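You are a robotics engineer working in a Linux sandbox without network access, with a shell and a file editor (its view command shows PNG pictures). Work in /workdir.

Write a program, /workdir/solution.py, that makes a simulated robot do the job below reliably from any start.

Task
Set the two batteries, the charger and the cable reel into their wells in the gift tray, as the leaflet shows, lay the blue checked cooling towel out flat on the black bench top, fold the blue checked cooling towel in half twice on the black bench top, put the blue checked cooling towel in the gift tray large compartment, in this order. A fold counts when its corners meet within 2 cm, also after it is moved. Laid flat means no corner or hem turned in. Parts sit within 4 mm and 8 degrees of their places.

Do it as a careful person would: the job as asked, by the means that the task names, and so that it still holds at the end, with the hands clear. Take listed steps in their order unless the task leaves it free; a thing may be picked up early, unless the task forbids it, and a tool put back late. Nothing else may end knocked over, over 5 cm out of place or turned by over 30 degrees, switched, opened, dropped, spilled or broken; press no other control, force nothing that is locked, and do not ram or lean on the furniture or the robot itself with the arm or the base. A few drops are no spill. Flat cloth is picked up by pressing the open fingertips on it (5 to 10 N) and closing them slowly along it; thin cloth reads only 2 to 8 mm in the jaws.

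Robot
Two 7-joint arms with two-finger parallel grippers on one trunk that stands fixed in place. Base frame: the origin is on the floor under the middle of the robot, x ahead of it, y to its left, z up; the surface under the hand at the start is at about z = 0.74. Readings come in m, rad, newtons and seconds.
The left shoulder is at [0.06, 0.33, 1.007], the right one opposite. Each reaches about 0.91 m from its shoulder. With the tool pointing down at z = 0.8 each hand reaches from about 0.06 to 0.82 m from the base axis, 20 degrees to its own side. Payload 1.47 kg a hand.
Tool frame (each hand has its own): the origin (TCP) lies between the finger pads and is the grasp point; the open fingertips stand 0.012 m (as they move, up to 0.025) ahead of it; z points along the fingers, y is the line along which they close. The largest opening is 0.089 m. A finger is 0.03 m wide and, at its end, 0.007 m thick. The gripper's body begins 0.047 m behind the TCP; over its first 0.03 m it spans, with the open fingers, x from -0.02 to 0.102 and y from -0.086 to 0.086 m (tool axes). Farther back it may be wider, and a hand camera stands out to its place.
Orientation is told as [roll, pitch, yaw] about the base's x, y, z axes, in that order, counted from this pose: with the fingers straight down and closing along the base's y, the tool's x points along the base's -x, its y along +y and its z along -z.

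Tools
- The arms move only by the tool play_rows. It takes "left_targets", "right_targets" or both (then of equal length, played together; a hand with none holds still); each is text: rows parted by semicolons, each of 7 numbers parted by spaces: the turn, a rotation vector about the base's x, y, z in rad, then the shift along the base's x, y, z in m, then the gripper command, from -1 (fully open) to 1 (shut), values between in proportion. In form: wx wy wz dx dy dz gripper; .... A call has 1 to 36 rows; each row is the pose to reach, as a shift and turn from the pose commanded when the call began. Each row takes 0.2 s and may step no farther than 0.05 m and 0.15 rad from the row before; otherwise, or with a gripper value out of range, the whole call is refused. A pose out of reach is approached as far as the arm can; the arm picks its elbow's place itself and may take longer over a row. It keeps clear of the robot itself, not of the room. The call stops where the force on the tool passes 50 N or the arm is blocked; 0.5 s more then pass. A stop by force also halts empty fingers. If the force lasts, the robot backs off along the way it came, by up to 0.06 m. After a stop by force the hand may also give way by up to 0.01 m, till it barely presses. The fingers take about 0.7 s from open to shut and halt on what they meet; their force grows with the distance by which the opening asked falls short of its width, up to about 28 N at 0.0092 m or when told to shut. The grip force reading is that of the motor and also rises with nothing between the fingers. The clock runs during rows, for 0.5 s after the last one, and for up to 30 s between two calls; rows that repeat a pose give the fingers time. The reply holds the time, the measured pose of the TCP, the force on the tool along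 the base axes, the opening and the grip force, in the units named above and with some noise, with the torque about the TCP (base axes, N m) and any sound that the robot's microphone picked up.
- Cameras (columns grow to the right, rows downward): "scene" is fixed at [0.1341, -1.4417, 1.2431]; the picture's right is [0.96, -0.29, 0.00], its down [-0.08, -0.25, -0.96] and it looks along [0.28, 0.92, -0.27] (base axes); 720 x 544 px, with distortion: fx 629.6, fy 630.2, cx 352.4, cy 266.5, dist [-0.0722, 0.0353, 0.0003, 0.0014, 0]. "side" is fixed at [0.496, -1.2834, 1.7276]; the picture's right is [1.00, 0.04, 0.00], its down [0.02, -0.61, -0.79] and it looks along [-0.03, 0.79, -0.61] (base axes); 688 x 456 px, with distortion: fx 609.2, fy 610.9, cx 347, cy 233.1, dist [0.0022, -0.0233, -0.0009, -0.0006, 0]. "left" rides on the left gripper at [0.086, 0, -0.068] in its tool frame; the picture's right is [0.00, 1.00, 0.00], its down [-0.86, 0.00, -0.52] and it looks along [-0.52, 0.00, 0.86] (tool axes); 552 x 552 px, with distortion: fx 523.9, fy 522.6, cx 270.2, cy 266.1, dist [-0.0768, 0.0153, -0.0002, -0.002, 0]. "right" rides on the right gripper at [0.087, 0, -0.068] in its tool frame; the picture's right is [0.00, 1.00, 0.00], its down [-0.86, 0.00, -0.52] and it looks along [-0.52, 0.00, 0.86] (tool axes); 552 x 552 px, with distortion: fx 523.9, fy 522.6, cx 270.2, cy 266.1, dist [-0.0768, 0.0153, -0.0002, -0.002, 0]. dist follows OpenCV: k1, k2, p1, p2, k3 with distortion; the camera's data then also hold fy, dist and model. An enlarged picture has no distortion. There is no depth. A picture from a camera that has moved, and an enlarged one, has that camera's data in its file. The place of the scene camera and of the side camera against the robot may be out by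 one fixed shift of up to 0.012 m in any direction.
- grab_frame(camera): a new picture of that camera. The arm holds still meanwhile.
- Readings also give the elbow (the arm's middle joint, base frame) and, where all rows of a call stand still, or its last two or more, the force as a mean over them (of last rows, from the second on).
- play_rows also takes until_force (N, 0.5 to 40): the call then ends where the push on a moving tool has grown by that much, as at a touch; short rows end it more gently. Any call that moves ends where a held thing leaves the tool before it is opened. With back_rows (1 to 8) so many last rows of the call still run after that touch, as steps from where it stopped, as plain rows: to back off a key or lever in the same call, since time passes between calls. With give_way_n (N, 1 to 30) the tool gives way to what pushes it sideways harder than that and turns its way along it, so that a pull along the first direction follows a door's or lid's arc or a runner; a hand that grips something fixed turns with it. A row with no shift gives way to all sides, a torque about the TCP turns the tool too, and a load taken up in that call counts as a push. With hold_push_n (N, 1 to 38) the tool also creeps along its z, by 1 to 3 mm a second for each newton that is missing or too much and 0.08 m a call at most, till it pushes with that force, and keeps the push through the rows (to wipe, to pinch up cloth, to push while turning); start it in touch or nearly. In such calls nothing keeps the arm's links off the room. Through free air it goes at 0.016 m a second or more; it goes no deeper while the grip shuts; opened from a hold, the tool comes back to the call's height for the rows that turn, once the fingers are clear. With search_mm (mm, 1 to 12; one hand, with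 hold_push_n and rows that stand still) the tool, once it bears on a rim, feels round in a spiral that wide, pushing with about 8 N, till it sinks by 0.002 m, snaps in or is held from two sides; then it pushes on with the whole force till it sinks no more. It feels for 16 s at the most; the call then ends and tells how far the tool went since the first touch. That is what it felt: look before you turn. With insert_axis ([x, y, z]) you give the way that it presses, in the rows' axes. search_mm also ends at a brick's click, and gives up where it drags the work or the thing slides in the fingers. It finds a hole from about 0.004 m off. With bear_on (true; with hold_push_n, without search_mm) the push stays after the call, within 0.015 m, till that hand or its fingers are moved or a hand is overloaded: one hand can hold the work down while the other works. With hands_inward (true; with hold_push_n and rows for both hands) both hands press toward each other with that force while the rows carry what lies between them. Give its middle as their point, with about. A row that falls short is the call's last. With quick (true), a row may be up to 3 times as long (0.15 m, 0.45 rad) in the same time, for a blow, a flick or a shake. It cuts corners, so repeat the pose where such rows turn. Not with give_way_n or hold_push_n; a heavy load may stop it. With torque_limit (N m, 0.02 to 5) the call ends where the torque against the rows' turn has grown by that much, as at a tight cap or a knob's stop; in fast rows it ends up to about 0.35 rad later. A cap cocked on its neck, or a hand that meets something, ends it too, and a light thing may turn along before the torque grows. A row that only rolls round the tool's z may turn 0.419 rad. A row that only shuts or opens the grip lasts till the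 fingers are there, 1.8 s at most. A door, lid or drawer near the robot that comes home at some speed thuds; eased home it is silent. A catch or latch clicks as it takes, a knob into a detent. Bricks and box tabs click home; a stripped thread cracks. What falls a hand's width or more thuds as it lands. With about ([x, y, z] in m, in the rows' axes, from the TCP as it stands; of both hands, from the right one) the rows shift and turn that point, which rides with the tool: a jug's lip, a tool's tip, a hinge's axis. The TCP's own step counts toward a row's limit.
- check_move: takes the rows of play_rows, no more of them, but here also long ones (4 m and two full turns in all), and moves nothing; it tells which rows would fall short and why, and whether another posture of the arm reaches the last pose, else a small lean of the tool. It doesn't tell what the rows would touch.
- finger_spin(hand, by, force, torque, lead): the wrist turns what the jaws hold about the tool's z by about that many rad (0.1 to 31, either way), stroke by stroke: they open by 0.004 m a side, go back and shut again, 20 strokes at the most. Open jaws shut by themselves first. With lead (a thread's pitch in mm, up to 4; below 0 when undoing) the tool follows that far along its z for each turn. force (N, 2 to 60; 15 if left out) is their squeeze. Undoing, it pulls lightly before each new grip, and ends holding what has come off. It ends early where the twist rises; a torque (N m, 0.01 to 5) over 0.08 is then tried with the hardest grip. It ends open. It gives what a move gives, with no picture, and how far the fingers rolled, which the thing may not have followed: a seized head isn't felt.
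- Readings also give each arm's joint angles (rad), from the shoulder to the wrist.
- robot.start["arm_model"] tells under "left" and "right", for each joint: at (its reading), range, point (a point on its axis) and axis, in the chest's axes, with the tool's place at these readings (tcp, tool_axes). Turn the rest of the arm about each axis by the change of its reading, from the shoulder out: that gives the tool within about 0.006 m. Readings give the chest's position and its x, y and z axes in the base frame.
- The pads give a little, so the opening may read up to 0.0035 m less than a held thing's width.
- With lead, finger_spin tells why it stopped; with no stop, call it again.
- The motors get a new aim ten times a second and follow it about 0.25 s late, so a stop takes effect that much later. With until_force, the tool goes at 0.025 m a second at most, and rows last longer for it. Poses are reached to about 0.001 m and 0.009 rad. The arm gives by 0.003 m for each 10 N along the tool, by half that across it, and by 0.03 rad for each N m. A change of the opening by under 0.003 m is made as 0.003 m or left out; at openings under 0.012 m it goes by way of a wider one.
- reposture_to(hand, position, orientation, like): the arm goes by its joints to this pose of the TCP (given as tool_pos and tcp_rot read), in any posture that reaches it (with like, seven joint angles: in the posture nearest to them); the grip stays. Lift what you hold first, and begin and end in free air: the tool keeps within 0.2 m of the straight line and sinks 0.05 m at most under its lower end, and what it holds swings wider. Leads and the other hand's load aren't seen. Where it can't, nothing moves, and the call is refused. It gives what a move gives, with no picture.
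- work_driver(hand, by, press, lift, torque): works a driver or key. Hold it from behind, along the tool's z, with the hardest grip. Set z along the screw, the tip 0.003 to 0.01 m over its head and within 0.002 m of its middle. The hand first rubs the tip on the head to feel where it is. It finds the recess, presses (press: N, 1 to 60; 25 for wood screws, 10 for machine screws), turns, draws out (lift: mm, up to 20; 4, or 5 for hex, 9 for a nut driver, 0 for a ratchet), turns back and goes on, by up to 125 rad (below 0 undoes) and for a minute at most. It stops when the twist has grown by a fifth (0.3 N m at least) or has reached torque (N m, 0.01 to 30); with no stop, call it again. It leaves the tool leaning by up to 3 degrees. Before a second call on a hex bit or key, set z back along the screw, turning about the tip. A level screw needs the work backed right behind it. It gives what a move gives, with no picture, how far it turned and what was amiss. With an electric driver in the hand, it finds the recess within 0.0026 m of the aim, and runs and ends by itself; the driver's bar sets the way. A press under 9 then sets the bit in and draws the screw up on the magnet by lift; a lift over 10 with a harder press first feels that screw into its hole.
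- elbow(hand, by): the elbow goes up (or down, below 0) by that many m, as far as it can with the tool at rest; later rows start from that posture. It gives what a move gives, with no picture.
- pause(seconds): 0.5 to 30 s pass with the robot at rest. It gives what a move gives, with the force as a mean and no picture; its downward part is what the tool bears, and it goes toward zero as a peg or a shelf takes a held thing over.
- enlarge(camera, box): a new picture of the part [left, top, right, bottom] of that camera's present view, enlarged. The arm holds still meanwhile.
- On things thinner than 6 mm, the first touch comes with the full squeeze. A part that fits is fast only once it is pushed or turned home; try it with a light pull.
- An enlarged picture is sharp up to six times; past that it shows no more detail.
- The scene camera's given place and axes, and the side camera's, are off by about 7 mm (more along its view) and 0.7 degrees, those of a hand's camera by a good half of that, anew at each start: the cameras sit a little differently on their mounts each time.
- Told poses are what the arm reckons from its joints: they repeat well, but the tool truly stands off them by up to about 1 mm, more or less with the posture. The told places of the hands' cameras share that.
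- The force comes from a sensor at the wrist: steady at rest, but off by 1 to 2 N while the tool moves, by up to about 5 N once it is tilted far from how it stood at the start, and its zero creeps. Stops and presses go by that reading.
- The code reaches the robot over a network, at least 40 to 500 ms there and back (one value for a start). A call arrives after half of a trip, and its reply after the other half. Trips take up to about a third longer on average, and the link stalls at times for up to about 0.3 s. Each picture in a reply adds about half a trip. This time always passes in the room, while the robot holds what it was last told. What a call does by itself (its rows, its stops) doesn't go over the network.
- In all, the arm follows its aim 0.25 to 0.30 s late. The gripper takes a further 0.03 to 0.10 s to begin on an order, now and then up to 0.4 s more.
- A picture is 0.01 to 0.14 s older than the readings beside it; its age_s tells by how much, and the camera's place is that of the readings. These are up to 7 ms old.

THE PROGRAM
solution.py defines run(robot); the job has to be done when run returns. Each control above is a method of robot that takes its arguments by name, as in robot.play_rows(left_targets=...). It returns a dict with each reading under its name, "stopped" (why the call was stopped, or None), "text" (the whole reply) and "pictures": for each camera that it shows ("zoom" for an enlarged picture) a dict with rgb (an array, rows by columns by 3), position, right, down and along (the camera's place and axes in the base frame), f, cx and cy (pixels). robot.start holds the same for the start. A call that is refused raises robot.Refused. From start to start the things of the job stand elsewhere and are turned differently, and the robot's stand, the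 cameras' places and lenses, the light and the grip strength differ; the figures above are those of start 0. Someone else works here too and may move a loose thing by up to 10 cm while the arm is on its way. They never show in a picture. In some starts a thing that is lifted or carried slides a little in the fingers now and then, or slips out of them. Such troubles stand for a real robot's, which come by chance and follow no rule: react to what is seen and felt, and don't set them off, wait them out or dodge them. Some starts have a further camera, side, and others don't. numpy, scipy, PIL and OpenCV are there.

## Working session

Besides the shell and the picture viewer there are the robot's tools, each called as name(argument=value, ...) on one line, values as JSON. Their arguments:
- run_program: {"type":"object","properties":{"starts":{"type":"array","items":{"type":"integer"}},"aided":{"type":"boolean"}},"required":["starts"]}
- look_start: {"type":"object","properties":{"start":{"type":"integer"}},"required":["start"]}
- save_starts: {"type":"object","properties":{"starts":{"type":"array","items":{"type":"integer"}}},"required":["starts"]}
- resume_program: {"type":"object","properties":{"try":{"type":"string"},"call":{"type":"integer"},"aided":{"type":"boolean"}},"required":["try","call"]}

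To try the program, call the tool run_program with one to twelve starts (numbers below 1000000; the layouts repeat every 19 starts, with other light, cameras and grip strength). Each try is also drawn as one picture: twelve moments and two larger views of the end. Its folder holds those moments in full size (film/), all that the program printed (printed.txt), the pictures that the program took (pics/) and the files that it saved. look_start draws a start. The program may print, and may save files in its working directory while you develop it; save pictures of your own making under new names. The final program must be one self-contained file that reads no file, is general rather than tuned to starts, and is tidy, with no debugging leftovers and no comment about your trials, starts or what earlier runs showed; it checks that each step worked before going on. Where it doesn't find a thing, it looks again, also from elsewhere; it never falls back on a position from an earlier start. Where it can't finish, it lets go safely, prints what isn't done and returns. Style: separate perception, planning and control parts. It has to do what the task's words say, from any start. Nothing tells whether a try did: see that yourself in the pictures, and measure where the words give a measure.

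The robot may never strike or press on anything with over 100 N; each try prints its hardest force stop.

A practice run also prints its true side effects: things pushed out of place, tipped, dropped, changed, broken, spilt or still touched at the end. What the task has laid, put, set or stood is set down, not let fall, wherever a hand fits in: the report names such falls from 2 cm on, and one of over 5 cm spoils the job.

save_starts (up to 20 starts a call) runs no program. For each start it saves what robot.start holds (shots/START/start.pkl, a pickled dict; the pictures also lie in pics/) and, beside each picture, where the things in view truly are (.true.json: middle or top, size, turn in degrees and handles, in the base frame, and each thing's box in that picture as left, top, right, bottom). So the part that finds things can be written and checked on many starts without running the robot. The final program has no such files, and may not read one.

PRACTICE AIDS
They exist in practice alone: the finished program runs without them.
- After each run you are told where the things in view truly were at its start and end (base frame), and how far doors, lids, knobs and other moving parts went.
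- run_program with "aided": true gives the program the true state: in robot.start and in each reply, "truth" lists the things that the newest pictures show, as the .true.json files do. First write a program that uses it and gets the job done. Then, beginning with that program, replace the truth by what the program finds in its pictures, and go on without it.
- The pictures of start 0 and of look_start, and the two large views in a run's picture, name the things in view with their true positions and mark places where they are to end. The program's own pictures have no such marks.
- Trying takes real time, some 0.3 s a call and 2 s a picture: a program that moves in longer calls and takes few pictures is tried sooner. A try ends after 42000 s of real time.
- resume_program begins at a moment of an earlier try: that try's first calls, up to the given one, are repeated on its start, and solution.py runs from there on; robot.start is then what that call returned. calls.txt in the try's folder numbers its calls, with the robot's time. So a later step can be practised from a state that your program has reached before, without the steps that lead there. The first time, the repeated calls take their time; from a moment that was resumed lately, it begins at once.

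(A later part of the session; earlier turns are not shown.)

```bash
cd /workdir/dev; cat b_cloth.py; cat c_cloth.py
```

```text
# ---------------------------------------------------------------- perception: the towel

TOWEL_LONG, TOWEL_SHORT = 0.395, 0.295
FLAT, HALF, QUARTER = (TOWEL_SHORT, TOWEL_LONG), (0.148, TOWEL_LONG), (0.149, 0.2)  # depth and width on the bench
CHECK = 0.03
CLOTH_Z = BENCH_Z + 0.001


def find_bench_edge(view):
    """How far ahead the bench begins, as told by the brown strip along its edge. None if that is not seen."""
    ahead = np.arange(0.12, 0.6, 0.002)
    x, y = np.meshgrid(ahead, view.on_level(view.middle, BENCH_Z)[0, 1] + np.linspace(-0.1, 0.1, 51), indexing="ij")
    points = np.dstack([x, y, np.full(x.shape, BENCH_Z)])
    red, _, blue = np.moveaxis(view.sample(points), -1, 0)
    brown = ndimage.uniform_filter1d(np.median((red - blue) / (red + blue + 10), axis=1), 3)
    ridge = (brown - np.maximum(np.roll(brown, 6), np.roll(brown, -6))) * (view.shows(points, 15).mean(axis=1) > 0.7)
    return ahead[ridge.argmax()] if ridge.max() > 0.05 else None


@dataclass(eq=False)
class Corner:
    """A corner of the towel's outline. `blunt` is how much of its tip is missing (m)."""
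    p: np.ndarray
    inward: np.ndarray
    blunt: float = 0.0
    score: float = 0.0

    @property
    def edges(self):
        """The directions in which its two edges leave it, counter-clockwise."""
        return np.array([heading(angle_of(self.inward) + turn) for turn in (-math.pi / 4, math.pi / 4)])

    def gap_to(self, other):
        return np.linalg.norm(self.p - other.p)


@dataclass
class Shape:
    """The four-sided figure that an outline follows, counter-clockwise from its near right corner.

    `ragged` is how far the outline strays from its sides, away from the corners."""
    corners: list
    ragged: float

    @property
    def points(self):
        return np.array([corner.p for corner in self.corners])

    @property
    def sides(self):
        return np.linalg.norm(np.roll(self.points, -1, axis=0) - self.points, axis=1)

    def middle_of(self, side):
        """The middle of a side, facing inward."""
        index = ("right", "far", "left", "near").index(side)
        a, b = self.points[index], self.points[(index + 1) % 4]
        return Corner((a + b) / 2, left_of(unit(b - a)))

    def is_like(self, size, slack=0.012):
        """Whether it is a neat rectangle of this depth and width."""
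        return np.abs(self.sides - size * 2).max() < slack and self.ragged < 0.8 * slack


def fit_line(points):
    """A point on the best line through some points, its direction from first to last, and the scatter."""
    middle = points.mean(axis=0)
    _, spread, axes = np.linalg.svd(points - middle, full_matrices=False)
    return middle, axes[0] * np.sign(axes[0] @ (points[-1] - points[0])), spread[1] / math.sqrt(len(points))


def crossing(a, along_a, b, along_b):
    return a + along_a * ((b - a) @ left_of(along_b)) / (along_a @ left_of(along_b))


class Sheet:
    """The towel as one picture shows it, mapped onto a level plane. `allowed` tells where it may lie."""
    SPACING = 0.002

    def __init__(self, view, allowed, z=CLOTH_Z):
        self.view, self.z = view, z
        middle = view.on_level(view.middle, z)[0]
        self.cell = max(np.linalg.norm(at_height(middle, z) - view.centre) / 480, 0.0005)
        self.origin = middle - 340 * self.cell
        grid = self.origin + self.cell * np.stack(np.meshgrid(np.arange(680), np.arange(680)), axis=-1)
        grid = np.dstack([grid, np.full(grid.shape[:2], z)])
        self.rgb = cv2.GaussianBlur(view.sample(grid), (0, 0), 0.8)
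        self.known = view.shows(grid) & allowed(grid)
        self.blueness = (self.rgb[..., 2] - self.rgb[..., 0]) / (self.rgb[..., 2] + self.rgb[..., 0] + 20)
        self.mask = self._segment()
        self.area = self.mask.sum() * self.cell ** 2
        self.outline, self.sure = self._trace()

    def _segment(self):
        blue = self.known & (self.blueness > 0.17) & (self.rgb[..., 2] > 50)
        if blue.sum() < 100:
            return np.zeros_like(blue)
        light = self.rgb[..., 2]
        size = round(0.07 / self.cell) | 1
        near = cv2.dilate(blue.astype(np.uint8), np.ones((size, size))) > 0
        ground = np.median(light[self.known & ~near]) if (self.known & ~near).any() else 40.0
        level = ground + 0.4 * (np.median(light[blue]) - ground)
        mask = self.known & near & ((light > level) | (self.blueness > 0.12) & (light > (level + ground) / 2))
        labels, count = ndimage.label(cv2.morphologyEx(mask.astype(np.uint8), cv2.MORPH_OPEN, np.ones((3, 3))))
        if not count:
            return np.zeros_like(blue)
        return ndimage.binary_fill_holes(labels == 1 + np.argmax(ndimage.sum(blue, labels, range(1, count + 1))))

    def _trace(self):
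        """The outline, counter-clockwise at even spacing, and where it is not just the end of the view."""
        contours, _ = cv2.findContours(self.mask.astype(np.uint8), cv2.RETR_EXTERNAL, cv2.CHAIN_APPROX_NONE)
        if self.area < 4e-4:
            return np.zeros((0, 2)), np.zeros(0, bool)
        cells = max(contours, key=len).reshape(-1, 2)[::-1]
        points = self.origin + self.cell * ndimage.gaussian_filter1d(cells.astype(float), 1.0, axis=0, mode="wrap")
        run = np.concatenate([[0], np.cumsum(np.linalg.norm(np.diff(points, axis=0), axis=1))])
        at = np.arange(0, run[-1], self.SPACING)
        outline = np.column_stack([np.interp(at, run, points[:, k]) for k in (0, 1)])
        return outline, self.value(cv2.erode(self.known.astype(np.uint8), np.ones((7, 7))), outline) > 0

    def value(self, image, points):
        cells = np.clip(np.round((np.asarray(points) - self.origin) / self.cell).astype(int), 0, len(image) - 1)
        return image[cells[..., 1], cells[..., 0]]

    def check_waves(self, p, first, second, size=CHECK):
        """The check's waves along two directions in a square patch: size near 1 where it lies flat and square."""
        steps = np.arange(0.002, 0.002 + size, 0.001) + 0.0005
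        patch = self.value(self.blueness, p + steps[:, None, None] * first + steps[:, None] * second)
        patch = (patch - patch.mean()) / (patch.std() + 1e-3)
        wave = np.exp(-2j * math.pi * steps / CHECK)
        return 2.3 * np.array([(patch.mean(axis=1) * wave).mean(), (patch.mean(axis=0) * wave).mean()]) * math.sqrt(2)

    def corner_at(self, index, skip, span):
        """The corner formed by the outline's stretches before and after a point, if they are square."""
        lines = []
        for way in (1, -1):
            at = (index + way * np.arange(round(skip / self.SPACING), round(span / self.SPACING) + 1)) % len(self.outline)
            if not self.sure[at].all():
                return None
            lines.append(fit_line(self.outline[at]))
        (a, first, rough_a), (b, second, rough_b) = lines
        skew = wrap(angle_of(second) - angle_of(first) - math.pi / 2)
        if abs(skew) > 0.4 or max(rough_a, rough_b) > 0.0015:
            return None
        p, inward = crossing(a, first, b, second), unit(first + second)
        score = np.abs(self.check_waves(p, first, second)).min() - 1.2 * abs(skew) - 250 * max(rough_a, rough_b)
        return Corner(p, inward, self.bluntness(p, inward), score)

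    def bluntness(self, p, inward):
        offsets = self.outline - p
        return max(0.0, np.min(offsets[np.linalg.norm(offsets, axis=1) < 0.06] @ inward, initial=0.06))

    def corners(self):
        """The outline's square corners at which the check runs with both edges, best first."""
        count, found = len(self.outline), []
        if count < 60:
            return []
        before, after = self.outline - np.roll(self.outline, 15, axis=0), np.roll(self.outline, -15, axis=0) - self.outline
        turn = np.arctan2(before[:, 0] * after[:, 1] - before[:, 1] * after[:, 0], np.sum(before * after, axis=1))
        for index in np.flatnonzero(turn > 0.7)[::2]:
            for skip, span, handicap in ((0.005, 0.03, 0.1), (0.006, 0.05, 0.0), (0.02, 0.06, 0.1)):
                corner = self.corner_at(index, skip, span)
                if corner and corner.blunt < 0.03:
                    found.append(replace(corner, score=corner.score - handicap))
        found.sort(key=lambda corner: -corner.score)
        best = []
        for corner in found:
            if corner.score > -0.2 and all(np.linalg.norm(corner.p - other.p) > 0.025 for other in best):
                best.append(corner)
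        return best

    def corner_phases(self):
        """For each corner of the flat towel, the phases with which the check's waves leave it along its edges."""
        points, sides = self.shape.points, []
        for a, b in zip(points, np.roll(points, -1, axis=0)):
            along = unit(b - a)
            sides.append(np.mean([self.check_waves(a + along * at, along, left_of(along), 2 * CHECK)[1]
                                  for at in np.arange(CHECK, np.linalg.norm(b - a) - 3 * CHECK, CHECK)]))
        return [np.angle([sides[k - 1], sides[k]]) for k in range(4)]

    def corner_by_check(self, guess, phases):
        """Where, within half a check of a guess, the top layer's check has its corner. A bent tip does not affect this."""
        corner, skip = guess, 0.014
        for _ in range(2):
            middle = corner.p + (skip + CHECK) * corner.edges.sum(axis=0)
            turned = [Corner(middle, heading(angle_of(guess.inward) + turn)) for turn in np.arange(-0.25, 0.26, 0.01)]
            waves = [self.check_waves(middle - CHECK * c.edges.sum(axis=0), *c.edges, 2 * CHECK) for c in turned]
            best, wave = max(zip(turned, waves), key=lambda pair: np.abs(pair[1]).sum())
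            depth = wrap(CHECK + (np.angle(wave) - phases) * CHECK / (2 * math.pi), best.edges @ (middle - guess.p), CHECK)
            corner = Corner(middle - depth @ best.edges, best.inward, score=np.abs(wave).min())
        return corner

    def outermost(self, corner):
        """The corner that the edges of all layers together make near a given one. This also holds in the tray."""
        steps = np.arange(-0.035, 0.025, 0.0005)
        reaches = []
        for across, along in (corner.edges, corner.edges[::-1]):
            points = corner.p + steps[:, None, None] * across + np.arange(0.012, 0.047, 0.001)[:, None] * along
            blue = np.percentile(self.value(self.blueness, points), 65, axis=1)
            ground = max(blue[:6].mean(), 0.0)
            reaches.append(steps[np.argmax(blue > ground + 0.3 * (np.percentile(blue[-60:], 15) - ground) + 0.02)])
        return Corner(corner.p + reaches @ corner.edges, corner.inward)

    def stack_at(self, guess, phases, edge, checks):
        """At a corner where layers lie on each other: the top layer's corner and the outermost one.

        The top layer's check is followed along one `edge` from some `checks` away, where its crease keeps it in place."""
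        outer = self.outermost(self.outermost(guess))
        top = replace(outer, p=outer.p + (checks * CHECK + 0.009) * outer.edges[edge] + 0.003 * outer.edges[1 - edge])
        for _ in range(checks):
            top = self.corner_by_check(top, phases)
            top.p -= CHECK * top.edges[edge]
        return self.corner_by_check(top, phases), outer

    def tip_at(self, p):
        """The outline's point `p` as a corner that faces the cloth around it."""
        cloth = self.origin + self.cell * np.argwhere(self.mask)[::7, ::-1]
        return Corner(p, unit((cloth[np.linalg.norm(cloth - p, axis=1) < 0.05] - p).sum(axis=0)))

    def tip_farthest_from(self, p):
        tip = self.tip_at(self.outline[np.argmax(np.linalg.norm(self.outline - p, axis=1))])
        return next((corner for corner in self.corners if corner.score > 0.6 and corner.gap_to(tip) < 0.02), tip)

    def shape(self):
        """The four-sided figure that fits the outline, or None where that is nothing like a rectangle."""
        if len(self.outline) < 60:
            return None
        box = cv2.minAreaRect(np.float32(self.outline * 1000))
        if self.area < 0.75e-6 * box[1][0] * box[1][1]:
            return None
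        points = cv2.boxPoints(box).astype(float) / 1000
        points = points[np.argsort([angle_of(p - points.mean(axis=0)) for p in points])]
        for band in (0.04, 0.012, 0.006):
            lines, ragged = [], 0.0
            for a, b in zip(points, np.roll(points, -1, axis=0)):
                along, off = ((self.outline - a) @ np.column_stack([unit(b - a), left_of(unit(b - a))])).T
                beside = (along > 0.022) & (along < np.linalg.norm(b - a) - 0.022) & (off < 0.06)
                near = np.flatnonzero(beside & (np.abs(off) < band))
                if len(near) < 12:
                    return None
                lines.append(fit_line(self.outline[near[np.argsort(along[near])]])[:2])
                ragged = max(ragged, np.abs(off[beside]).max())
            points = np.array([crossing(*lines[k - 1], *lines[k]) for k in range(4)])
        inwards = [unit(lines[k][1] - lines[k - 1][1]) for k in range(4)]
        return Shape([Corner(p, inward, self.bluntness(p, inward)) for p, inward in zip(points, inwards)], ragged)


def blue_cloth(view, tray):
    """Points on the towel's blue checks. Unlike a Sheet, this also holds on the light ground of the tray."""
    cells = np.stack(np.meshgrid(np.arange(-150, 151), np.arange(-150, 151)), axis=-1)
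    points = view.on_level(view.middle, BENCH_Z)[0] + 0.002 * cells
    points = np.dstack([points, np.full(points.shape[:2], TRAY_FLOOR + 0.005)])
    red, _, blue = np.moveaxis(view.sample(points, cv2.GaussianBlur(view.rgb, (0, 0), 1.2)), -1, 0)
    among_wells = tray.covers(points, 0.01) & (tray.local(points)[..., 1] < DIVIDER_Y - 0.004)
    mask = (blue - red > 0.1 * (blue + red + 40)) & view.shows(points) & ~among_wells & ~tray.in_leaflet_zone(points)
    mask = cv2.morphologyEx(mask.astype(np.uint8), cv2.MORPH_OPEN, disc(3))
    labels, count = ndimage.label(cv2.morphologyEx(mask, cv2.MORPH_CLOSE, disc(13)))
    return max((points[labels == label][:, :2] for label in range(1, count + 1)), key=len, default=np.zeros((0, 2)))


def is_folded_twice(cloth):
    if len(cloth) < 1000:
        return False
    _, _, length, width = bounding_box(cloth)
    return -0.025 < length - QUARTER[1] < 0.022 and -0.025 < width - QUARTER[0] < 0.022


def in_compartment(cloth, tray):
    return np.all(np.abs(tray.local(cloth) - [0.0, COMPARTMENT_Y]) < COMPARTMENT_HALF + 0.003)


def leading_corner(cloth, near):
    """The corner of a folded towel that is nearest to a place, and the bearing of the diagonal toward it."""
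    middle, lie, length, width = bounding_box(cloth)
    along, across = (way * np.sign(way @ (near - middle)) for way in (heading(lie), left_of(heading(lie))))
    diagonal = along * length + across * width
    return Corner(middle + diagonal / 2, -unit(along + across)), angle_of(diagonal)


# ---------------------------------------------------------------- planning: the towel

HANGING = math.hypot(TOWEL_LONG, TOWEL_SHORT)
PACKED_BEARING = -math.atan2(*QUARTER)  # of the folded towel's diagonal toward its closed corner, in the tray


@dataclass
class WorkArea:
    """The free part of the bench, left of the tray, where the towel is laid out with its long edges across."""
    edge: float
    tray: Tray

    @property
    def right(self):
        return self.tray.centre[1] + TRAY_HALF[1]

    @property
    def near(self):
        return max(self.edge + 0.03, 0.26)

    @property
    def far(self):
        return self.near + TOWEL_SHORT

    @property
    def middle(self):
        """As far from the tray and the leaflet as the right arm's reach to the towel's corners and middle allows."""
        x, y = SHOULDER["right"]
        in_reach = min(y + aside + math.sqrt(max(0.68 ** 2 - (ahead - x) ** 2, 0.0))
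                       for ahead, aside in ((self.far, TOWEL_LONG / 2), (self.near + TOWEL_SHORT / 2, 0.0)))
        return max(np.clip(in_reach, self.right + 0.24, self.right + 0.35), 0.03)

    @property
    def centre(self):
        return np.array([self.far - TOWEL_SHORT / 2, self.middle])

    def shows_bench(self, view, points):
        """Which points on the bench are hidden by neither the tray nor the leaflet."""
        free = points[..., 0] > self.edge + 0.002
        for height in (0.0, 0.03, 0.1, 0.2):
            above = points + (view.centre - points) * height / (view.centre[2] - BENCH_Z)
            free &= ~self.tray.covers(above, 0.004) if height < 0.05 else True
            free &= ~self.tray.in_leaflet_zone(above)
        return free


def tip_pose(hand, xy, height, yaw, lean=(0.0, 0.0), opening=0.0):
    """The pose that has the fingertips at this height over a spot on the bench."""
    tips, lead = at_height(xy, BENCH_Z + height), fingertip_lead(opening)
    pose = within_reach(hand, Pose(tips + lead * UP, yaw, lean, opening))
    return pose.but(p=tips - lead * pose.axes[:, 2])


def tips_of(pose):
    """Where the fingertips are, with their height counted from the bench."""
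    return pose.p + fingertip_lead(pose.opening) * pose.axes[:, 2] - BENCH_Z * UP


def jaw_yaw(hand, spot, turn=0.0):
    """The yaw that sets the jaws across the cloth's edge and leaves the wrist most play for a turn."""
    return wrap(angle_of(spot.inward) + math.pi / 2, middle_yaw(hand, spot.p) - turn / 2, math.pi)


def leading_yaw(hand, spot):
    """The yaw that has the inner finger on the side from which the wrist can make every turn of a lay."""
    middle = middle_yaw(hand, spot.p)
    return np.clip(wrap(angle_of(spot.inward) - math.pi / 2, middle), middle - 2.8, middle + 2.8)


@dataclass
class Grip:
    """A way to pinch cloth: the inner finger holds it down while the outer one sweeps its edge up into a loop.

    `depth` is how far inside the edge the inner finger stands, `thick` how thick the cloth lies there."""
    opening: float
    depth: float
    push: float
    thick: float

    def pose(self, hand, spot, yaw, opening, height):
        lean = -spot.inward * self.thick / (max(opening, 0.018) + 0.007)
        return tip_pose(hand, spot.p + spot.inward * (self.depth - opening / 2), height, yaw, lean, opening)

    def start(self, hand, spot, yaw):
        return self.pose(hand, spot, yaw, self.opening, 0.005 + self.thick)

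    def levelled(self, lever):
        """The grip tipped toward the finger that bears less, given how far inward of their middle the load acts."""
        return replace(self, thick=self.thick + (0.0006 + 0.1 * self.thick) * np.clip((lever - 0.007) / 0.02, -1, 1))

    def closing(self, hand, spot, yaw, height):
        return [self.pose(hand, spot, yaw, opening, height + 0.0005 * (opening - self.opening) / self.opening)
                for opening in np.linspace(self.opening, 0.01 + self.thick, 7)[1:]]


CORNER_GRIP = Grip(0.05, 0.032, 7, 0.0008)
TWO_LAYER_GRIP = Grip(0.06, 0.044, 9, 0.002)
FOUR_LAYER_GRIP = Grip(0.056, 0.038, 9, 0.004)
PLEAT_GRIP = Grip(0.045, 0.0225, 7, 0.0)  # both fingers on the cloth: it takes the top layer only


SMOOTHING_GRIP = Grip(0.014, 0.066, 3, -0.003)  # the inner finger bears, the outer one passes just over the cloth


def smoothing_path(hand, corner, shift, height, sweep):
    """The poses that slide the top layer by a shift, hold it there and pass the outer finger over its corner."""
    grip, yaw = SMOOTHING_GRIP, jaw_yaw(hand, corner)
    stations = [(share, grip.opening) for share in np.linspace(0, 1, 6)]
    stations += [(1.0, opening) for opening in np.linspace(grip.opening, 0.086, 11)[1:] if sweep]
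    return [grip.pose(hand, replace(corner, p=corner.p + share * shift), yaw, opening, height) for share, opening in stations]


def brushing_plan(corner):
    """For the towel folded twice, with this open corner: where the left hand holds it, and the right hand's strokes."""
    def at(depth, across):
        return corner.p + [depth, across] @ corner.edges

    across = corner.edges[1]
    hold = tip_pose("left", at(0.074, 0.16), 0.012, wrap(angle_of(-across), 1.5 * math.pi), 0.45 * across, 0.08)
    strokes = [(at(0.074, 0.085), at(0.074, -0.015)), (at(0.122, 0.09), at(0.122, -0.015)), (at(0.05, 0.085), at(0.0, -0.012))]
    return hold, strokes


def offset_to_lower(top, outer, noted=None):
    """How far the top layer's corner has to go to lie on the lower one, which was `noted` before it was covered."""
    showing = outer.edges @ (outer.p - top.p)
    hidden = np.maximum(outer.edges @ (noted.p - top.p), 0.0) if noted else np.zeros(2)
    return np.where(showing < -0.003, showing + 0.001, hidden) @ outer.edges


def bearing_point(load, pose):
    """Where, counted from between the fingertips, a load on them (force, torque about the TCP) acts."""
    moment = load[3:] - np.cross(fingertip_lead(pose.opening) * pose.axes[:, 2], load[:3])
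    return left_of(moment[:2]) / max(load[2], 2.0)


def can_pinch(hand, spot, tray, grip=CORNER_GRIP):
    """Whether the hand reaches the spot upright, and its fingers find level ground there."""
    pose = grip.start(hand, spot, jaw_yaw(hand, spot))
    fingers = pose.p[:2] + np.array([[x, y] for x in np.linspace(-0.018, 0.018, 19) for y in np.linspace(-0.045, 0.045, 46)]
                                    ) @ np.array([left_of(spot.inward), spot.inward])
    return np.linalg.norm(pose.lean) < 0.13 and tray.ground_under(fingers).max() <= TRAY_FLOOR


def pleat_spot(cloth, tray):
    """A hand and a place well inside the towel's outline where it can pinch."""
    outline = np.float32(cv2.convexHull(np.float32(cloth)))
    for p in sorted(cloth[::23], key=lambda p: -cv2.pointPolygonTest(outline, tuple(p), True)):
        for hand in sorted(HANDS, key=lambda hand: np.linalg.norm(p - SHOULDER[hand])):
            spot = Corner(p, heading(tray.yaw))
            if can_pinch(hand, spot, tray, PLEAT_GRIP):
                return hand, spot
    return None, None


def side_by_side(xy, height, span, yaws):
    return {hand: tip_pose(hand, (xy[0], xy[1] + SIDE[hand] * span / 2), height, yaws[hand]) for hand in HANDS}


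def as_paths(stations):
    return {hand: [poses[hand] for poses in stations] for hand in stations[0]}


def laying_line(start, end, length):
    """Places and heights along which a hanging cloth is laid down, dragging its lower end a little."""
    way = unit(end - start)
    return [(start, length + 0.03), (end - way * length, length - 0.01), (end - way * 0.03, 0.04), (end, 0.006)]


def fold_arc(hand, start, goal, turn, lean, rise, end_height):
    """The poses that take a held edge over to its goal, too low to lift the crease."""
    stations = ((0.06, 0.3 * rise, 0.0), (0.25, 0.8 * rise, 0.3), (0.5, rise, 0.6), (0.75, 0.8 * rise, 0.9),
                (0.92, 0.35 * rise, 1.0), (1.0, end_height, 1.0))
    origin = tips_of(start)[:2]
    return [tip_pose(hand, origin + (goal - origin) * share, height, start.yaw + turn * min(1.0, share / 0.9), lean * tip)
            for share, height, tip in stations]


def towing_path(hand, start, bearing, tray):
    """The poses that tow the folded towel by its closed corner into the large compartment.

    It follows like a trailer: its axle is steered along a curve that comes in over the tray's near left corner."""
    drawbar, final = 0.14, tray.yaw + PACKED_BEARING
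    first = tips_of(start)[:2] - drawbar * heading(bearing)
    last = tray.points([0.067, -0.003, 0.0])[:2] - drawbar * heading(final)
    way = np.linalg.norm(last - first)
    knots = [first, first + 0.5 * way * heading(bearing), last - 0.85 * way * heading(final), last]
    curve, shares = BPoly(np.array(knots)[:, None], [0, 1]), np.linspace(0, 1, 600)
    bearings = np.unwrap([angle_of(tangent) for tangent in curve(shares, 1)])
    places = curve(shares) + drawbar * np.array([heading(angle) for angle in bearings])
    run = np.concatenate([[0.0], np.cumsum(np.linalg.norm(np.diff(places, axis=0), axis=1))])
    poses = []
    for k in np.searchsorted(run, np.linspace(0, run[-1], 2 + round(run[-1] / 0.018))[1:] - 1e-9):
        left = run[-1] - run[k]
        off_tray = np.max(np.abs(tray.local(places[k])) - TRAY_HALF)
        height = min(np.interp(off_tray, [0.04, 0.12], [0.065, 0.04]), 0.03 + 0.35 * left, 0.025 + 0.7 * run[k])
        lean = 0.25 * min(1.0, run[k] / 0.07, 0.3 + left / 0.12) * heading(bearings[k])
        poses.append(tip_pose(hand, places[k], height, start.yaw + bearings[k] - bearings[0], lean))
    return poses


def near_corners(sheet, area):
    """The two corners at the ends of the near long edge, by hand, if they are to be seen."""
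    corners = [corner for corner in sheet.corners if corner.score > 0.6]
    if sheet.shape and sheet.area > 0.8 * TOWEL_LONG * TOWEL_SHORT:
        corners += [corner for corner in sheet.shape.corners if corner.blunt < 0.02]
    for left, right in itertools.permutations(corners, 2):
        across = angle_of(left.p - right.p)
        if (abs(left.gap_to(right) - TOWEL_LONG + 0.02) < 0.04 and math.sin(across) > 0.3
                and left.inward @ heading(across - 2.36) > 0.9 and right.inward @ heading(across - 0.79) > 0.9
                and can_pinch("left", left, area.tray) and can_pinch("right", right, area.tray)):
            return {"left": left, "right": right}
    return None


def lies_on_top(sheet, corner):
    """Whether, of a towel folded along a diagonal, the half with its near right corner is the upper one."""
    along = heading(angle_of(corner.inward) + math.pi / 4)
    other = heading(angle_of(along) - 0.29)
    overlap = corner.p + 0.15 * along - 0.08 * left_of(along)
    strengths = [np.abs(sheet.check_waves(overlap - 0.045 * (way - left_of(way)), way, -left_of(way), 0.09)).sum()
                 for way in (along, other)]
    note("on top", strengths)
    return strengths[0] > strengths[1]
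```

```bash
cd /workdir/dev; cat a_head.py c_plan.py d_ctl.py
```

```text
import contextlib
import functools
import itertools
import math
from dataclasses import dataclass, replace

import cv2
import numpy as np
from scipy import ndimage
from scipy.interpolate import BPoly
from scipy.optimize import least_squares
from scipy.spatial.transform import Rotation

HANDS = ("left", "right")
SIDE = {"left": 1, "right": -1}
FULL_OPENING = 0.089
TOOL_DOWN = np.diag([-1.0, 1.0, -1.0])
SHOULDER = {"left": np.array([0.06, 0.33]), "right": np.array([0.06, -0.33])}
UP = np.array([0.0, 0.0, 1.0])
BENCH_Z = 0.74
MOST_STRETCH = 0.625
MOUNT_SPREAD = np.array([0.003, 0.003, 0.003, 0.005, 0.005, 0.005])


def unit(v):
    v = np.asarray(v, float)
    return v / max(np.linalg.norm(v), 1e-12)


def heading(angle):
    return np.array([math.cos(angle), math.sin(angle)])


def angle_of(v):
    return math.atan2(v[1], v[0])


def wrap(angle, around=0.0, period=2 * math.pi):
    """The equivalent of an angle that lies nearest to `around`."""
    return around + (angle - around + period / 2) % period - period / 2


def left_of(v):
    return np.array([-v[1], v[0]])


def at_height(xy, z):
    return np.array([xy[0], xy[1], z])


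def bounding_box(outline):
    """The smallest rectangle round an outline: its middle, the direction of its length, its length and width."""
    middle, sides, turn = cv2.minAreaRect(np.float32(outline * 1000))
    yaw = math.radians(turn) + (math.pi / 2 if sides[0] < sides[1] else 0.0)
    return np.array(middle) / 1000, yaw, max(sides) / 1000, min(sides) / 1000


def disc(size):
    return cv2.getStructuringElement(cv2.MORPH_ELLIPSE, (round(size) | 1,) * 2)


@dataclass
class Pose:
    """A hand's state: TCP, turn about the vertical (not wrapped), lean and jaw opening.

    `lean` points the way the wrist is tipped away from the TCP; its length is the angle."""
    p: np.ndarray
    yaw: float
    lean: np.ndarray = (0.0, 0.0)
    opening: float = FULL_OPENING

    def __post_init__(self):
        self.p = np.array(self.p, float)
        self.lean = np.array(self.lean, float)

    @property
    def axes(self):
        tip = Rotation.from_rotvec([-self.lean[1], self.lean[0], 0.0])
        return (tip * Rotation.from_rotvec([0.0, 0.0, self.yaw])).as_matrix() @ TOOL_DOWN

    @staticmethod
    def from_axes(p, axes, near_yaw, opening):
        back = -axes[:, 2]
        lean = unit(back[:2]) * math.acos(np.clip(back[2], -1, 1))
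        upright = Rotation.from_rotvec([lean[1], -lean[0], 0.0]).as_matrix() @ axes
        return Pose(p, wrap(angle_of(-upright[:2, 0]), near_yaw), lean, opening)

    def but(self, **changes):
        return replace(self, **changes)

    def shifted(self, shift):
        return replace(self, p=self.p + shift)

    def at_z(self, z):
        return replace(self, p=at_height(self.p, z))

    def toward(self, other, share):
        def mix(a, b):
            return a + (b - a) * share
        return Pose(mix(self.p, other.p), mix(self.yaw, other.yaw), mix(self.lean, other.lean),
                    mix(self.opening, other.opening))

    def turn_to(self, other):
        return abs(other.yaw - self.yaw) + np.linalg.norm(other.lean - self.lean)


def arm_stretch(hand, pose):
    """How far the wrist joint has to be from the shoulder for this pose."""
    along = pose.axes[:, 2]
    d = pose.p - 0.247 * along - at_height(SHOULDER[hand], 1.007)
    return math.hypot(d @ along, np.linalg.norm(np.cross(d, along)) - 0.076)


def wrist_offset(hand, pose):
    return pose.p[:2] - 0.247 * pose.axes[:2, 2] - SHOULDER[hand]


def within_reach(hand, pose):
    """The pose, leant toward the shoulder or away from it as far as is needed to reach it."""
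    home = unit(SHOULDER[hand] - pose.p[:2]) * (1 if arm_stretch(hand, pose) > MOST_STRETCH else -1)
    for extra in np.arange(0.0, 1.1, 0.02):
        leant = pose.but(lean=pose.lean + extra * home)
        if arm_stretch(hand, leant) <= MOST_STRETCH and np.linalg.norm(wrist_offset(hand, leant)) > 0.18:
            return leant
    return pose



# ---------------------------------------------------------------- planning: the hands and the parts

CAMERA_AT = np.array([0.0865, 0.0, -0.068])
CAMERA_ALONG = np.array([-0.5177, 0.0, 0.8556])
CAMERA_TILT = 0.544
CARRY_LIFT = 0.046
GRIP_HEIGHT = 0.0065  # of the fingertips over a part's underside: they do not fit between a well's brackets


def fingertip_lead(opening):
    """How far the fingertips stand ahead of the TCP; they swing forward as they close."""
    return math.sqrt(0.055 ** 2 - (opening / 2 - 0.0085) ** 2) - 0.03


def middle_yaw(hand, xy):
    """The yaw in the middle of the wrist's range, with the camera facing away from the shoulder."""
    return angle_of(xy[:2] - SHOULDER[hand]) + SIDE[hand] * math.pi


def is_comfortable(hand, pose, tray=None):
    """Whether the arm takes this pose well inside its limits and clear of the leaflet."""
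    offset = wrist_offset(hand, pose)
    outline = pose.p + np.array([[0.115, 0, -0.05], [0, 0.07, -0.05], [0, -0.07, -0.05], [0, 0, 0.02]]) @ pose.axes.T
    return (arm_stretch(hand, pose) < MOST_STRETCH and np.linalg.norm(offset) > 0.18 + 0.08 * np.linalg.norm(pose.lean)
            and abs(pose.yaw - angle_of(offset) - SIDE[hand] * math.pi) < 2.75
            and not (tray and tray.in_leaflet_zone(outline).any()))


def viewpoint(hand, target, distance, yaw, tray=None, tilt=CAMERA_TILT):
    """A comfortable pose from which the hand's camera looks at the target.

    The hand's tilt is kept near the given one, by default that for a view straight down."""
    for change in (0, -1, 1, -2, 2, -3, 3, -4, 4, -5, 5, -6):
        pose = Pose(np.zeros(3), yaw, heading(yaw) * (tilt + 0.11 * change))
        pose.p = target - pose.axes @ (CAMERA_AT + distance * CAMERA_ALONG)
        if pose.p[2] > 0.83 and is_comfortable(hand, pose, tray):
            return pose
    return None


def calibration_poses(hand, target, tray):
    """Views of one spot from near and far and from several sides."""
    poses = []
    for quarters, distance, aside in ((0, 0.36, 0.1), (0, 0.36, -0.1), (0, 0.19, 0.0), (1, 0.19, 0.0),
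                                      (1, 0.36, -0.1), (-1, 0.36, 0.1), (-1, 0.19, 0.0)):
        yaw = middle_yaw(hand, target) + quarters * math.pi / 2
        spot = target + at_height(left_of(heading(yaw)) * aside, 0.0)
        poses.append(viewpoint(hand, spot, distance, yaw, tray, tilt=0.1 if quarters else CAMERA_TILT))
    return [pose for pose in poses if pose and np.linalg.norm(pose.lean) < 0.7]


def parking_pose(hand):
    return Pose([0.32, SIDE[hand] * 0.58, 1.05], SIDE[hand] * math.pi)


def upright_pose(hand, xy, tip_z, yaw, opening, tray):
    """The upright pose with the fingertips at a place; of the two yaws that do, the more comfortable."""
    p, yaw = at_height(xy, tip_z + fingertip_lead(opening)), wrap(yaw, middle_yaw(hand, xy), math.pi)
    poses = [Pose(p, yaw + turn, opening=opening) for turn in (0.0, math.pi, -math.pi)]
    return next((pose for pose in poses if is_comfortable(hand, pose, tray)), poses[0])


def grasp_pose(hand, part, tray, others):
    """Where the TCP goes to take a part across its width."""
    kind, yaw = part.kind, part.yaw
    if kind is REEL:  # the jaws close past whatever stands nearest
        wall = tray.points(at_height(np.clip(tray.local(part.p), -TRAY_HALF, TRAY_HALF), 0.0))[:2] - part.p[:2]
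        near = [unit((o.p - part.p)[:2]) * (o.gap_to(part) - o.kind.length / 2) for o in others if o.gap_to(part) > 0.03]
        yaw = angle_of(min([wall, *near], key=np.linalg.norm))
    return upright_pose(hand, part.p[:2], BENCH_Z + GRIP_HEIGHT, yaw, kind.width, tray).but(opening=kind.width + 0.014)


def ground_under(points, tray, parts):
    """The height of the highest thing under some points of the plan."""
    ground = tray.ground_under(points).max()
    for part in parts:
        along, across = ((points - part.p[:2]) @ np.column_stack([heading(part.yaw), left_of(heading(part.yaw))])).T
        if np.any((np.abs(along) < part.kind.length / 2) & (np.abs(across) < part.kind.width / 2)):
            ground = max(ground, part.p[2] + part.kind.height / 2)
    return ground


def stray_grasps(hand, kind, outline, tray, others):
    """Poses, best first and all unlike, in which the fingers get down beside a part that lies anyhow."""
    middle, lie, _, _ = bounding_box(outline)
    top = tray.ground_under(middle + 0.7 * (outline - middle)).max() + kind.height
    finger = np.stack(np.meshgrid(np.linspace(-0.016, 0.016, 17), np.linspace(0.002, 0.0135, 7)), axis=-1).reshape(-1, 2)
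    found = []
    for turn, aside in itertools.product(np.arange(24) * math.pi / 24, (0.0, 0.004, -0.004, 0.008, -0.008, 0.012, -0.012)):
        axes = np.array([heading(lie + turn), left_of(heading(lie + turn))])
        low, high = np.percentile((outline - middle) @ axes[1], [0, 100])
        fingers = np.vstack([finger + [aside, high], -finger + [aside, low]]) @ axes + middle
        tips = max(ground_under(fingers, tray, others) + 0.0015, top - 0.016)
        skew = 0.0 if kind is REEL else abs(wrap(turn, 0.0, math.pi / 2))
        bite = top - tips - (0.007 if kind is BATTERY and high - low < 0.05 else 0.0)
        if bite > 0.003 and skew < 0.3 and high - low < FULL_OPENING - 0.01:
            pose = upright_pose(hand, middle + [aside, (low + high) / 2] @ axes, tips, lie + turn, high - low + 0.007, tray)
            found.append((min(bite, 0.01) - 0.01 * skew - 0.2 * abs(aside) - 0.02 * (high - low), pose))
    poses = []
    for _, pose in sorted(found, key=lambda entry: -entry[0]):
        if all(abs(wrap(pose.yaw - better.yaw, 0.0, math.pi)) > 0.7 for better in poses):
            poses.append(pose)
    return poses


def spare_spot(tray, parts):
    """A clear place on the bench, left of the tray."""
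    spots = [tray.points([x, y, 0.0])[:2] for y in (0.23, 0.31) for x in (-0.1, -0.02, 0.05)]
    return max(spots, key=lambda spot: min([0.11] + [np.linalg.norm(part.p[:2] - spot) for part in parts]))


def carried(part, before, after):
    """Where a part goes with an upright hand that moves from one pose to another."""
    turn = after.yaw - before.yaw
    return replace(part, p=after.p + Rotation.from_rotvec(turn * UP).apply(part.p - before.p), yaw=part.yaw + turn)


def pose_to_set(hand, pose, part, seat):
    """The upright pose that brings a part, now held at `pose`, to its seat."""
    yaw = wrap(pose.yaw + seat.yaw - part.yaw, middle_yaw(hand, seat.p))
    if part.kind is REEL:
        yaw = wrap(seat.yaw, pose.yaw, math.pi)
    goal = Pose(pose.p, yaw, opening=pose.opening)
    return goal.shifted(seat.p - carried(part, pose, goal).p)


# ---------------------------------------------------------------- control
class Arms:
    """Moves the hands through poses and keeps the newest readings."""

    def __init__(self, robot):
        self.robot = robot
        self.reading = robot.start
        self.pose = {}
        for hand in HANDS:
            self.pose[hand] = Pose(np.zeros(3), 0.0, opening=robot.start[hand + "_opening"])
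        self._take(robot.start)

    def _take(self, reply):
        self.reading = reply
        for hand, old in self.pose.items():
            axes = Rotation.from_euler("xyz", reply[hand + "_tcp_rot"]).as_matrix() @ TOOL_DOWN
            self.pose[hand] = Pose.from_axes(reply[hand + "_tool_pos"], axes, old.yaw, old.opening)

    def opening(self, hand):
        return self.reading[hand + "_opening"]

    def force(self, hand):
        return np.array(self.reading.get(hand + "_mean force", self.reading[hand + "_force"]))

    def load(self, hand):
        return np.concatenate([self.force(hand), self.reading[hand + "_wrist_torque"]])

    def _rows(self, hand, poses):
        start = self.pose[hand]
        rows = []
        for pose in poses:
            turn = Rotation.from_matrix(pose.axes @ start.axes.T).as_rotvec()
            grip = np.clip(1 - 2 * pose.opening / FULL_OPENING, -1, 1)
            rows.append(" ".join("%.5f" % v for v in (*turn, *(pose.p - start.p), grip)))
        return "; ".join(rows)

    def _sample(self, paths, step, turn, jaw):
        """Cuts the hands' waypoint lists into rows of equal number."""
        rows = {hand: [] for hand in paths}
        last = {hand: self.pose[hand] for hand in paths}
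        for goals in zip(*paths.values()):
            goals = dict(zip(paths, goals))
            count = max(max(np.linalg.norm(goals[h].p - last[h].p) / step,
                            last[h].turn_to(goals[h]) / turn,
                            abs(goals[h].opening - last[h].opening) / jaw) for h in paths)
            count = max(1, math.ceil(count - 1e-6))
            for hand in paths:
                rows[hand] += [last[hand].toward(goals[hand], (k + 1) / count) for k in range(count)]
            last = goals
        return rows

    def move(self, paths, step=0.04, turn=0.14, jaw=0.03, settle=0, **options):
        """Takes each hand through its waypoints. Returns why it stopped early, or None."""
        paths = {h: [p] if isinstance(p, Pose) else list(p) for h, p in paths.items()}
        for hand in paths:
            paths[hand] += paths[hand][-1:] * settle
        for _ in range(8):
            rows = self._sample(paths, step, turn, jaw)
            count = min(36, *map(len, rows.values()))
            while count > 1 and any(self.pose[h].turn_to(p) > 3.0 for h in rows for p in rows[h][:count]):
                count -= 1
            reply = self.robot.play_rows(
                **{h + "_targets": self._rows(h, rows[h][:count]) for h in rows}, **options)
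            for hand in rows:
                old, new = self.pose[hand], rows[hand][count - 1]
                self.pose[hand] = old.but(yaw=(old.yaw + new.yaw) / 2, opening=new.opening)
            self._take(reply)
            paths = {hand: rows[hand][count:] for hand in rows}
            if reply["stopped"] or not any(paths.values()):
                break
        return reply["stopped"]

    def pause(self, seconds):
        self._take(self.robot.pause(seconds=seconds))

    def swing(self, hand, pose):
        """Takes a hand to a pose by its joints, ending with the elbow up and the wrist untwisted."""
        azimuth = angle_of(wrist_offset(hand, pose))
        side = -1 if hand == "left" else 1
        like = [side * azimuth, -0.1, 0.0, 1.9, 0.0, 1.2, side * (azimuth - pose.yaw) - math.pi]
        turn = Rotation.from_matrix(pose.axes @ TOOL_DOWN).as_euler("xyz")
        reply = self.robot.reposture_to(hand=hand, position=pose.p.tolist(), orientation=turn.tolist(), like=like)
        self.pose[hand] = self.pose[hand].but(yaw=pose.yaw)
        self._take(reply)

    def is_twisted(self, hand):
        joints = self.reading[hand + "_joint angles"]
        return abs(joints[2]) > 0.9 or abs(joints[4]) > 0.7 or joints[5] < 0

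    def straighten(self, hand):
        """Brings a drifted arm back to its plain posture, with the hand where it is."""
        if self.is_twisted(hand):
            with contextlib.suppress(self.robot.Refused):
                self.swing(hand, self.pose[hand])

    def approach(self, goals):
        """Takes empty hands to their goals; long ways are made by the joints, so that the arms arrive untwisted."""
        for hand, goal in goals.items():
            now = self.pose[hand]
            if self.is_twisted(hand) or np.linalg.norm((goal.p - now.p)[:2]) > 0.15 or now.turn_to(goal) > 1.7:
                self.move({hand: within_reach(hand, now.at_z(max(now.p[2], 0.9)))})
                with contextlib.suppress(self.robot.Refused):
                    self.swing(hand, within_reach(hand, goal.at_z(max(goal.p[2], 0.92))))
        return self.travel(goals, clear=0.83)

    def is_at(self, hand, pose):
        return np.linalg.norm(self.pose[hand].p - pose.p) < 0.008 and self.pose[hand].turn_to(pose) < 0.06

    def travel(self, goals, clear=0.0):
        """Takes hands through free air, no lower on the way than `clear`, and sees that they arrive."""
        paths = {}
        for hand, goal in goals.items():
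            now = self.pose[hand]
            path = [now.at_z(max(now.p[2], clear)), goal.at_z(max(goal.p[2], clear)), goal]
            paths[hand] = [within_reach(hand, pose) for pose in path]
        for _ in range(2):
            if self.move(paths) and any(np.linalg.norm(self.force(hand)) > 15 for hand in goals):
                self.move({hand: self.pose[hand].shifted(0.05 * UP) for hand in goals})
            if all(self.is_at(hand, path[-1]) for hand, path in paths.items()):
                return True
            paths = {hand: path[1:] or path for hand, path in paths.items()}
        for hand, path in paths.items():
            if not self.is_at(hand, path[-1]):
                self.move({hand: self.pose[hand].at_z(max(self.pose[hand].p[2], 0.9))})
                try:
                    self.swing(hand, path[-1].at_z(max(path[-1].p[2], 0.9)))
                except self.robot.Refused:
                    return False
                self.move({hand: path[-1]})
        return all(self.is_at(hand, path[-1]) for hand, path in paths.items())


class Eyes:
    """Takes pictures with the hands' cameras and keeps what is known about their mounts."""

    def __init__(self, robot):
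        self.robot = robot
        self.mount = {hand: np.zeros(6) for hand in HANDS}

    def look(self, hand):
        return View(self.robot.grab_frame(camera=hand)["pictures"][hand], self.mount[hand])
```

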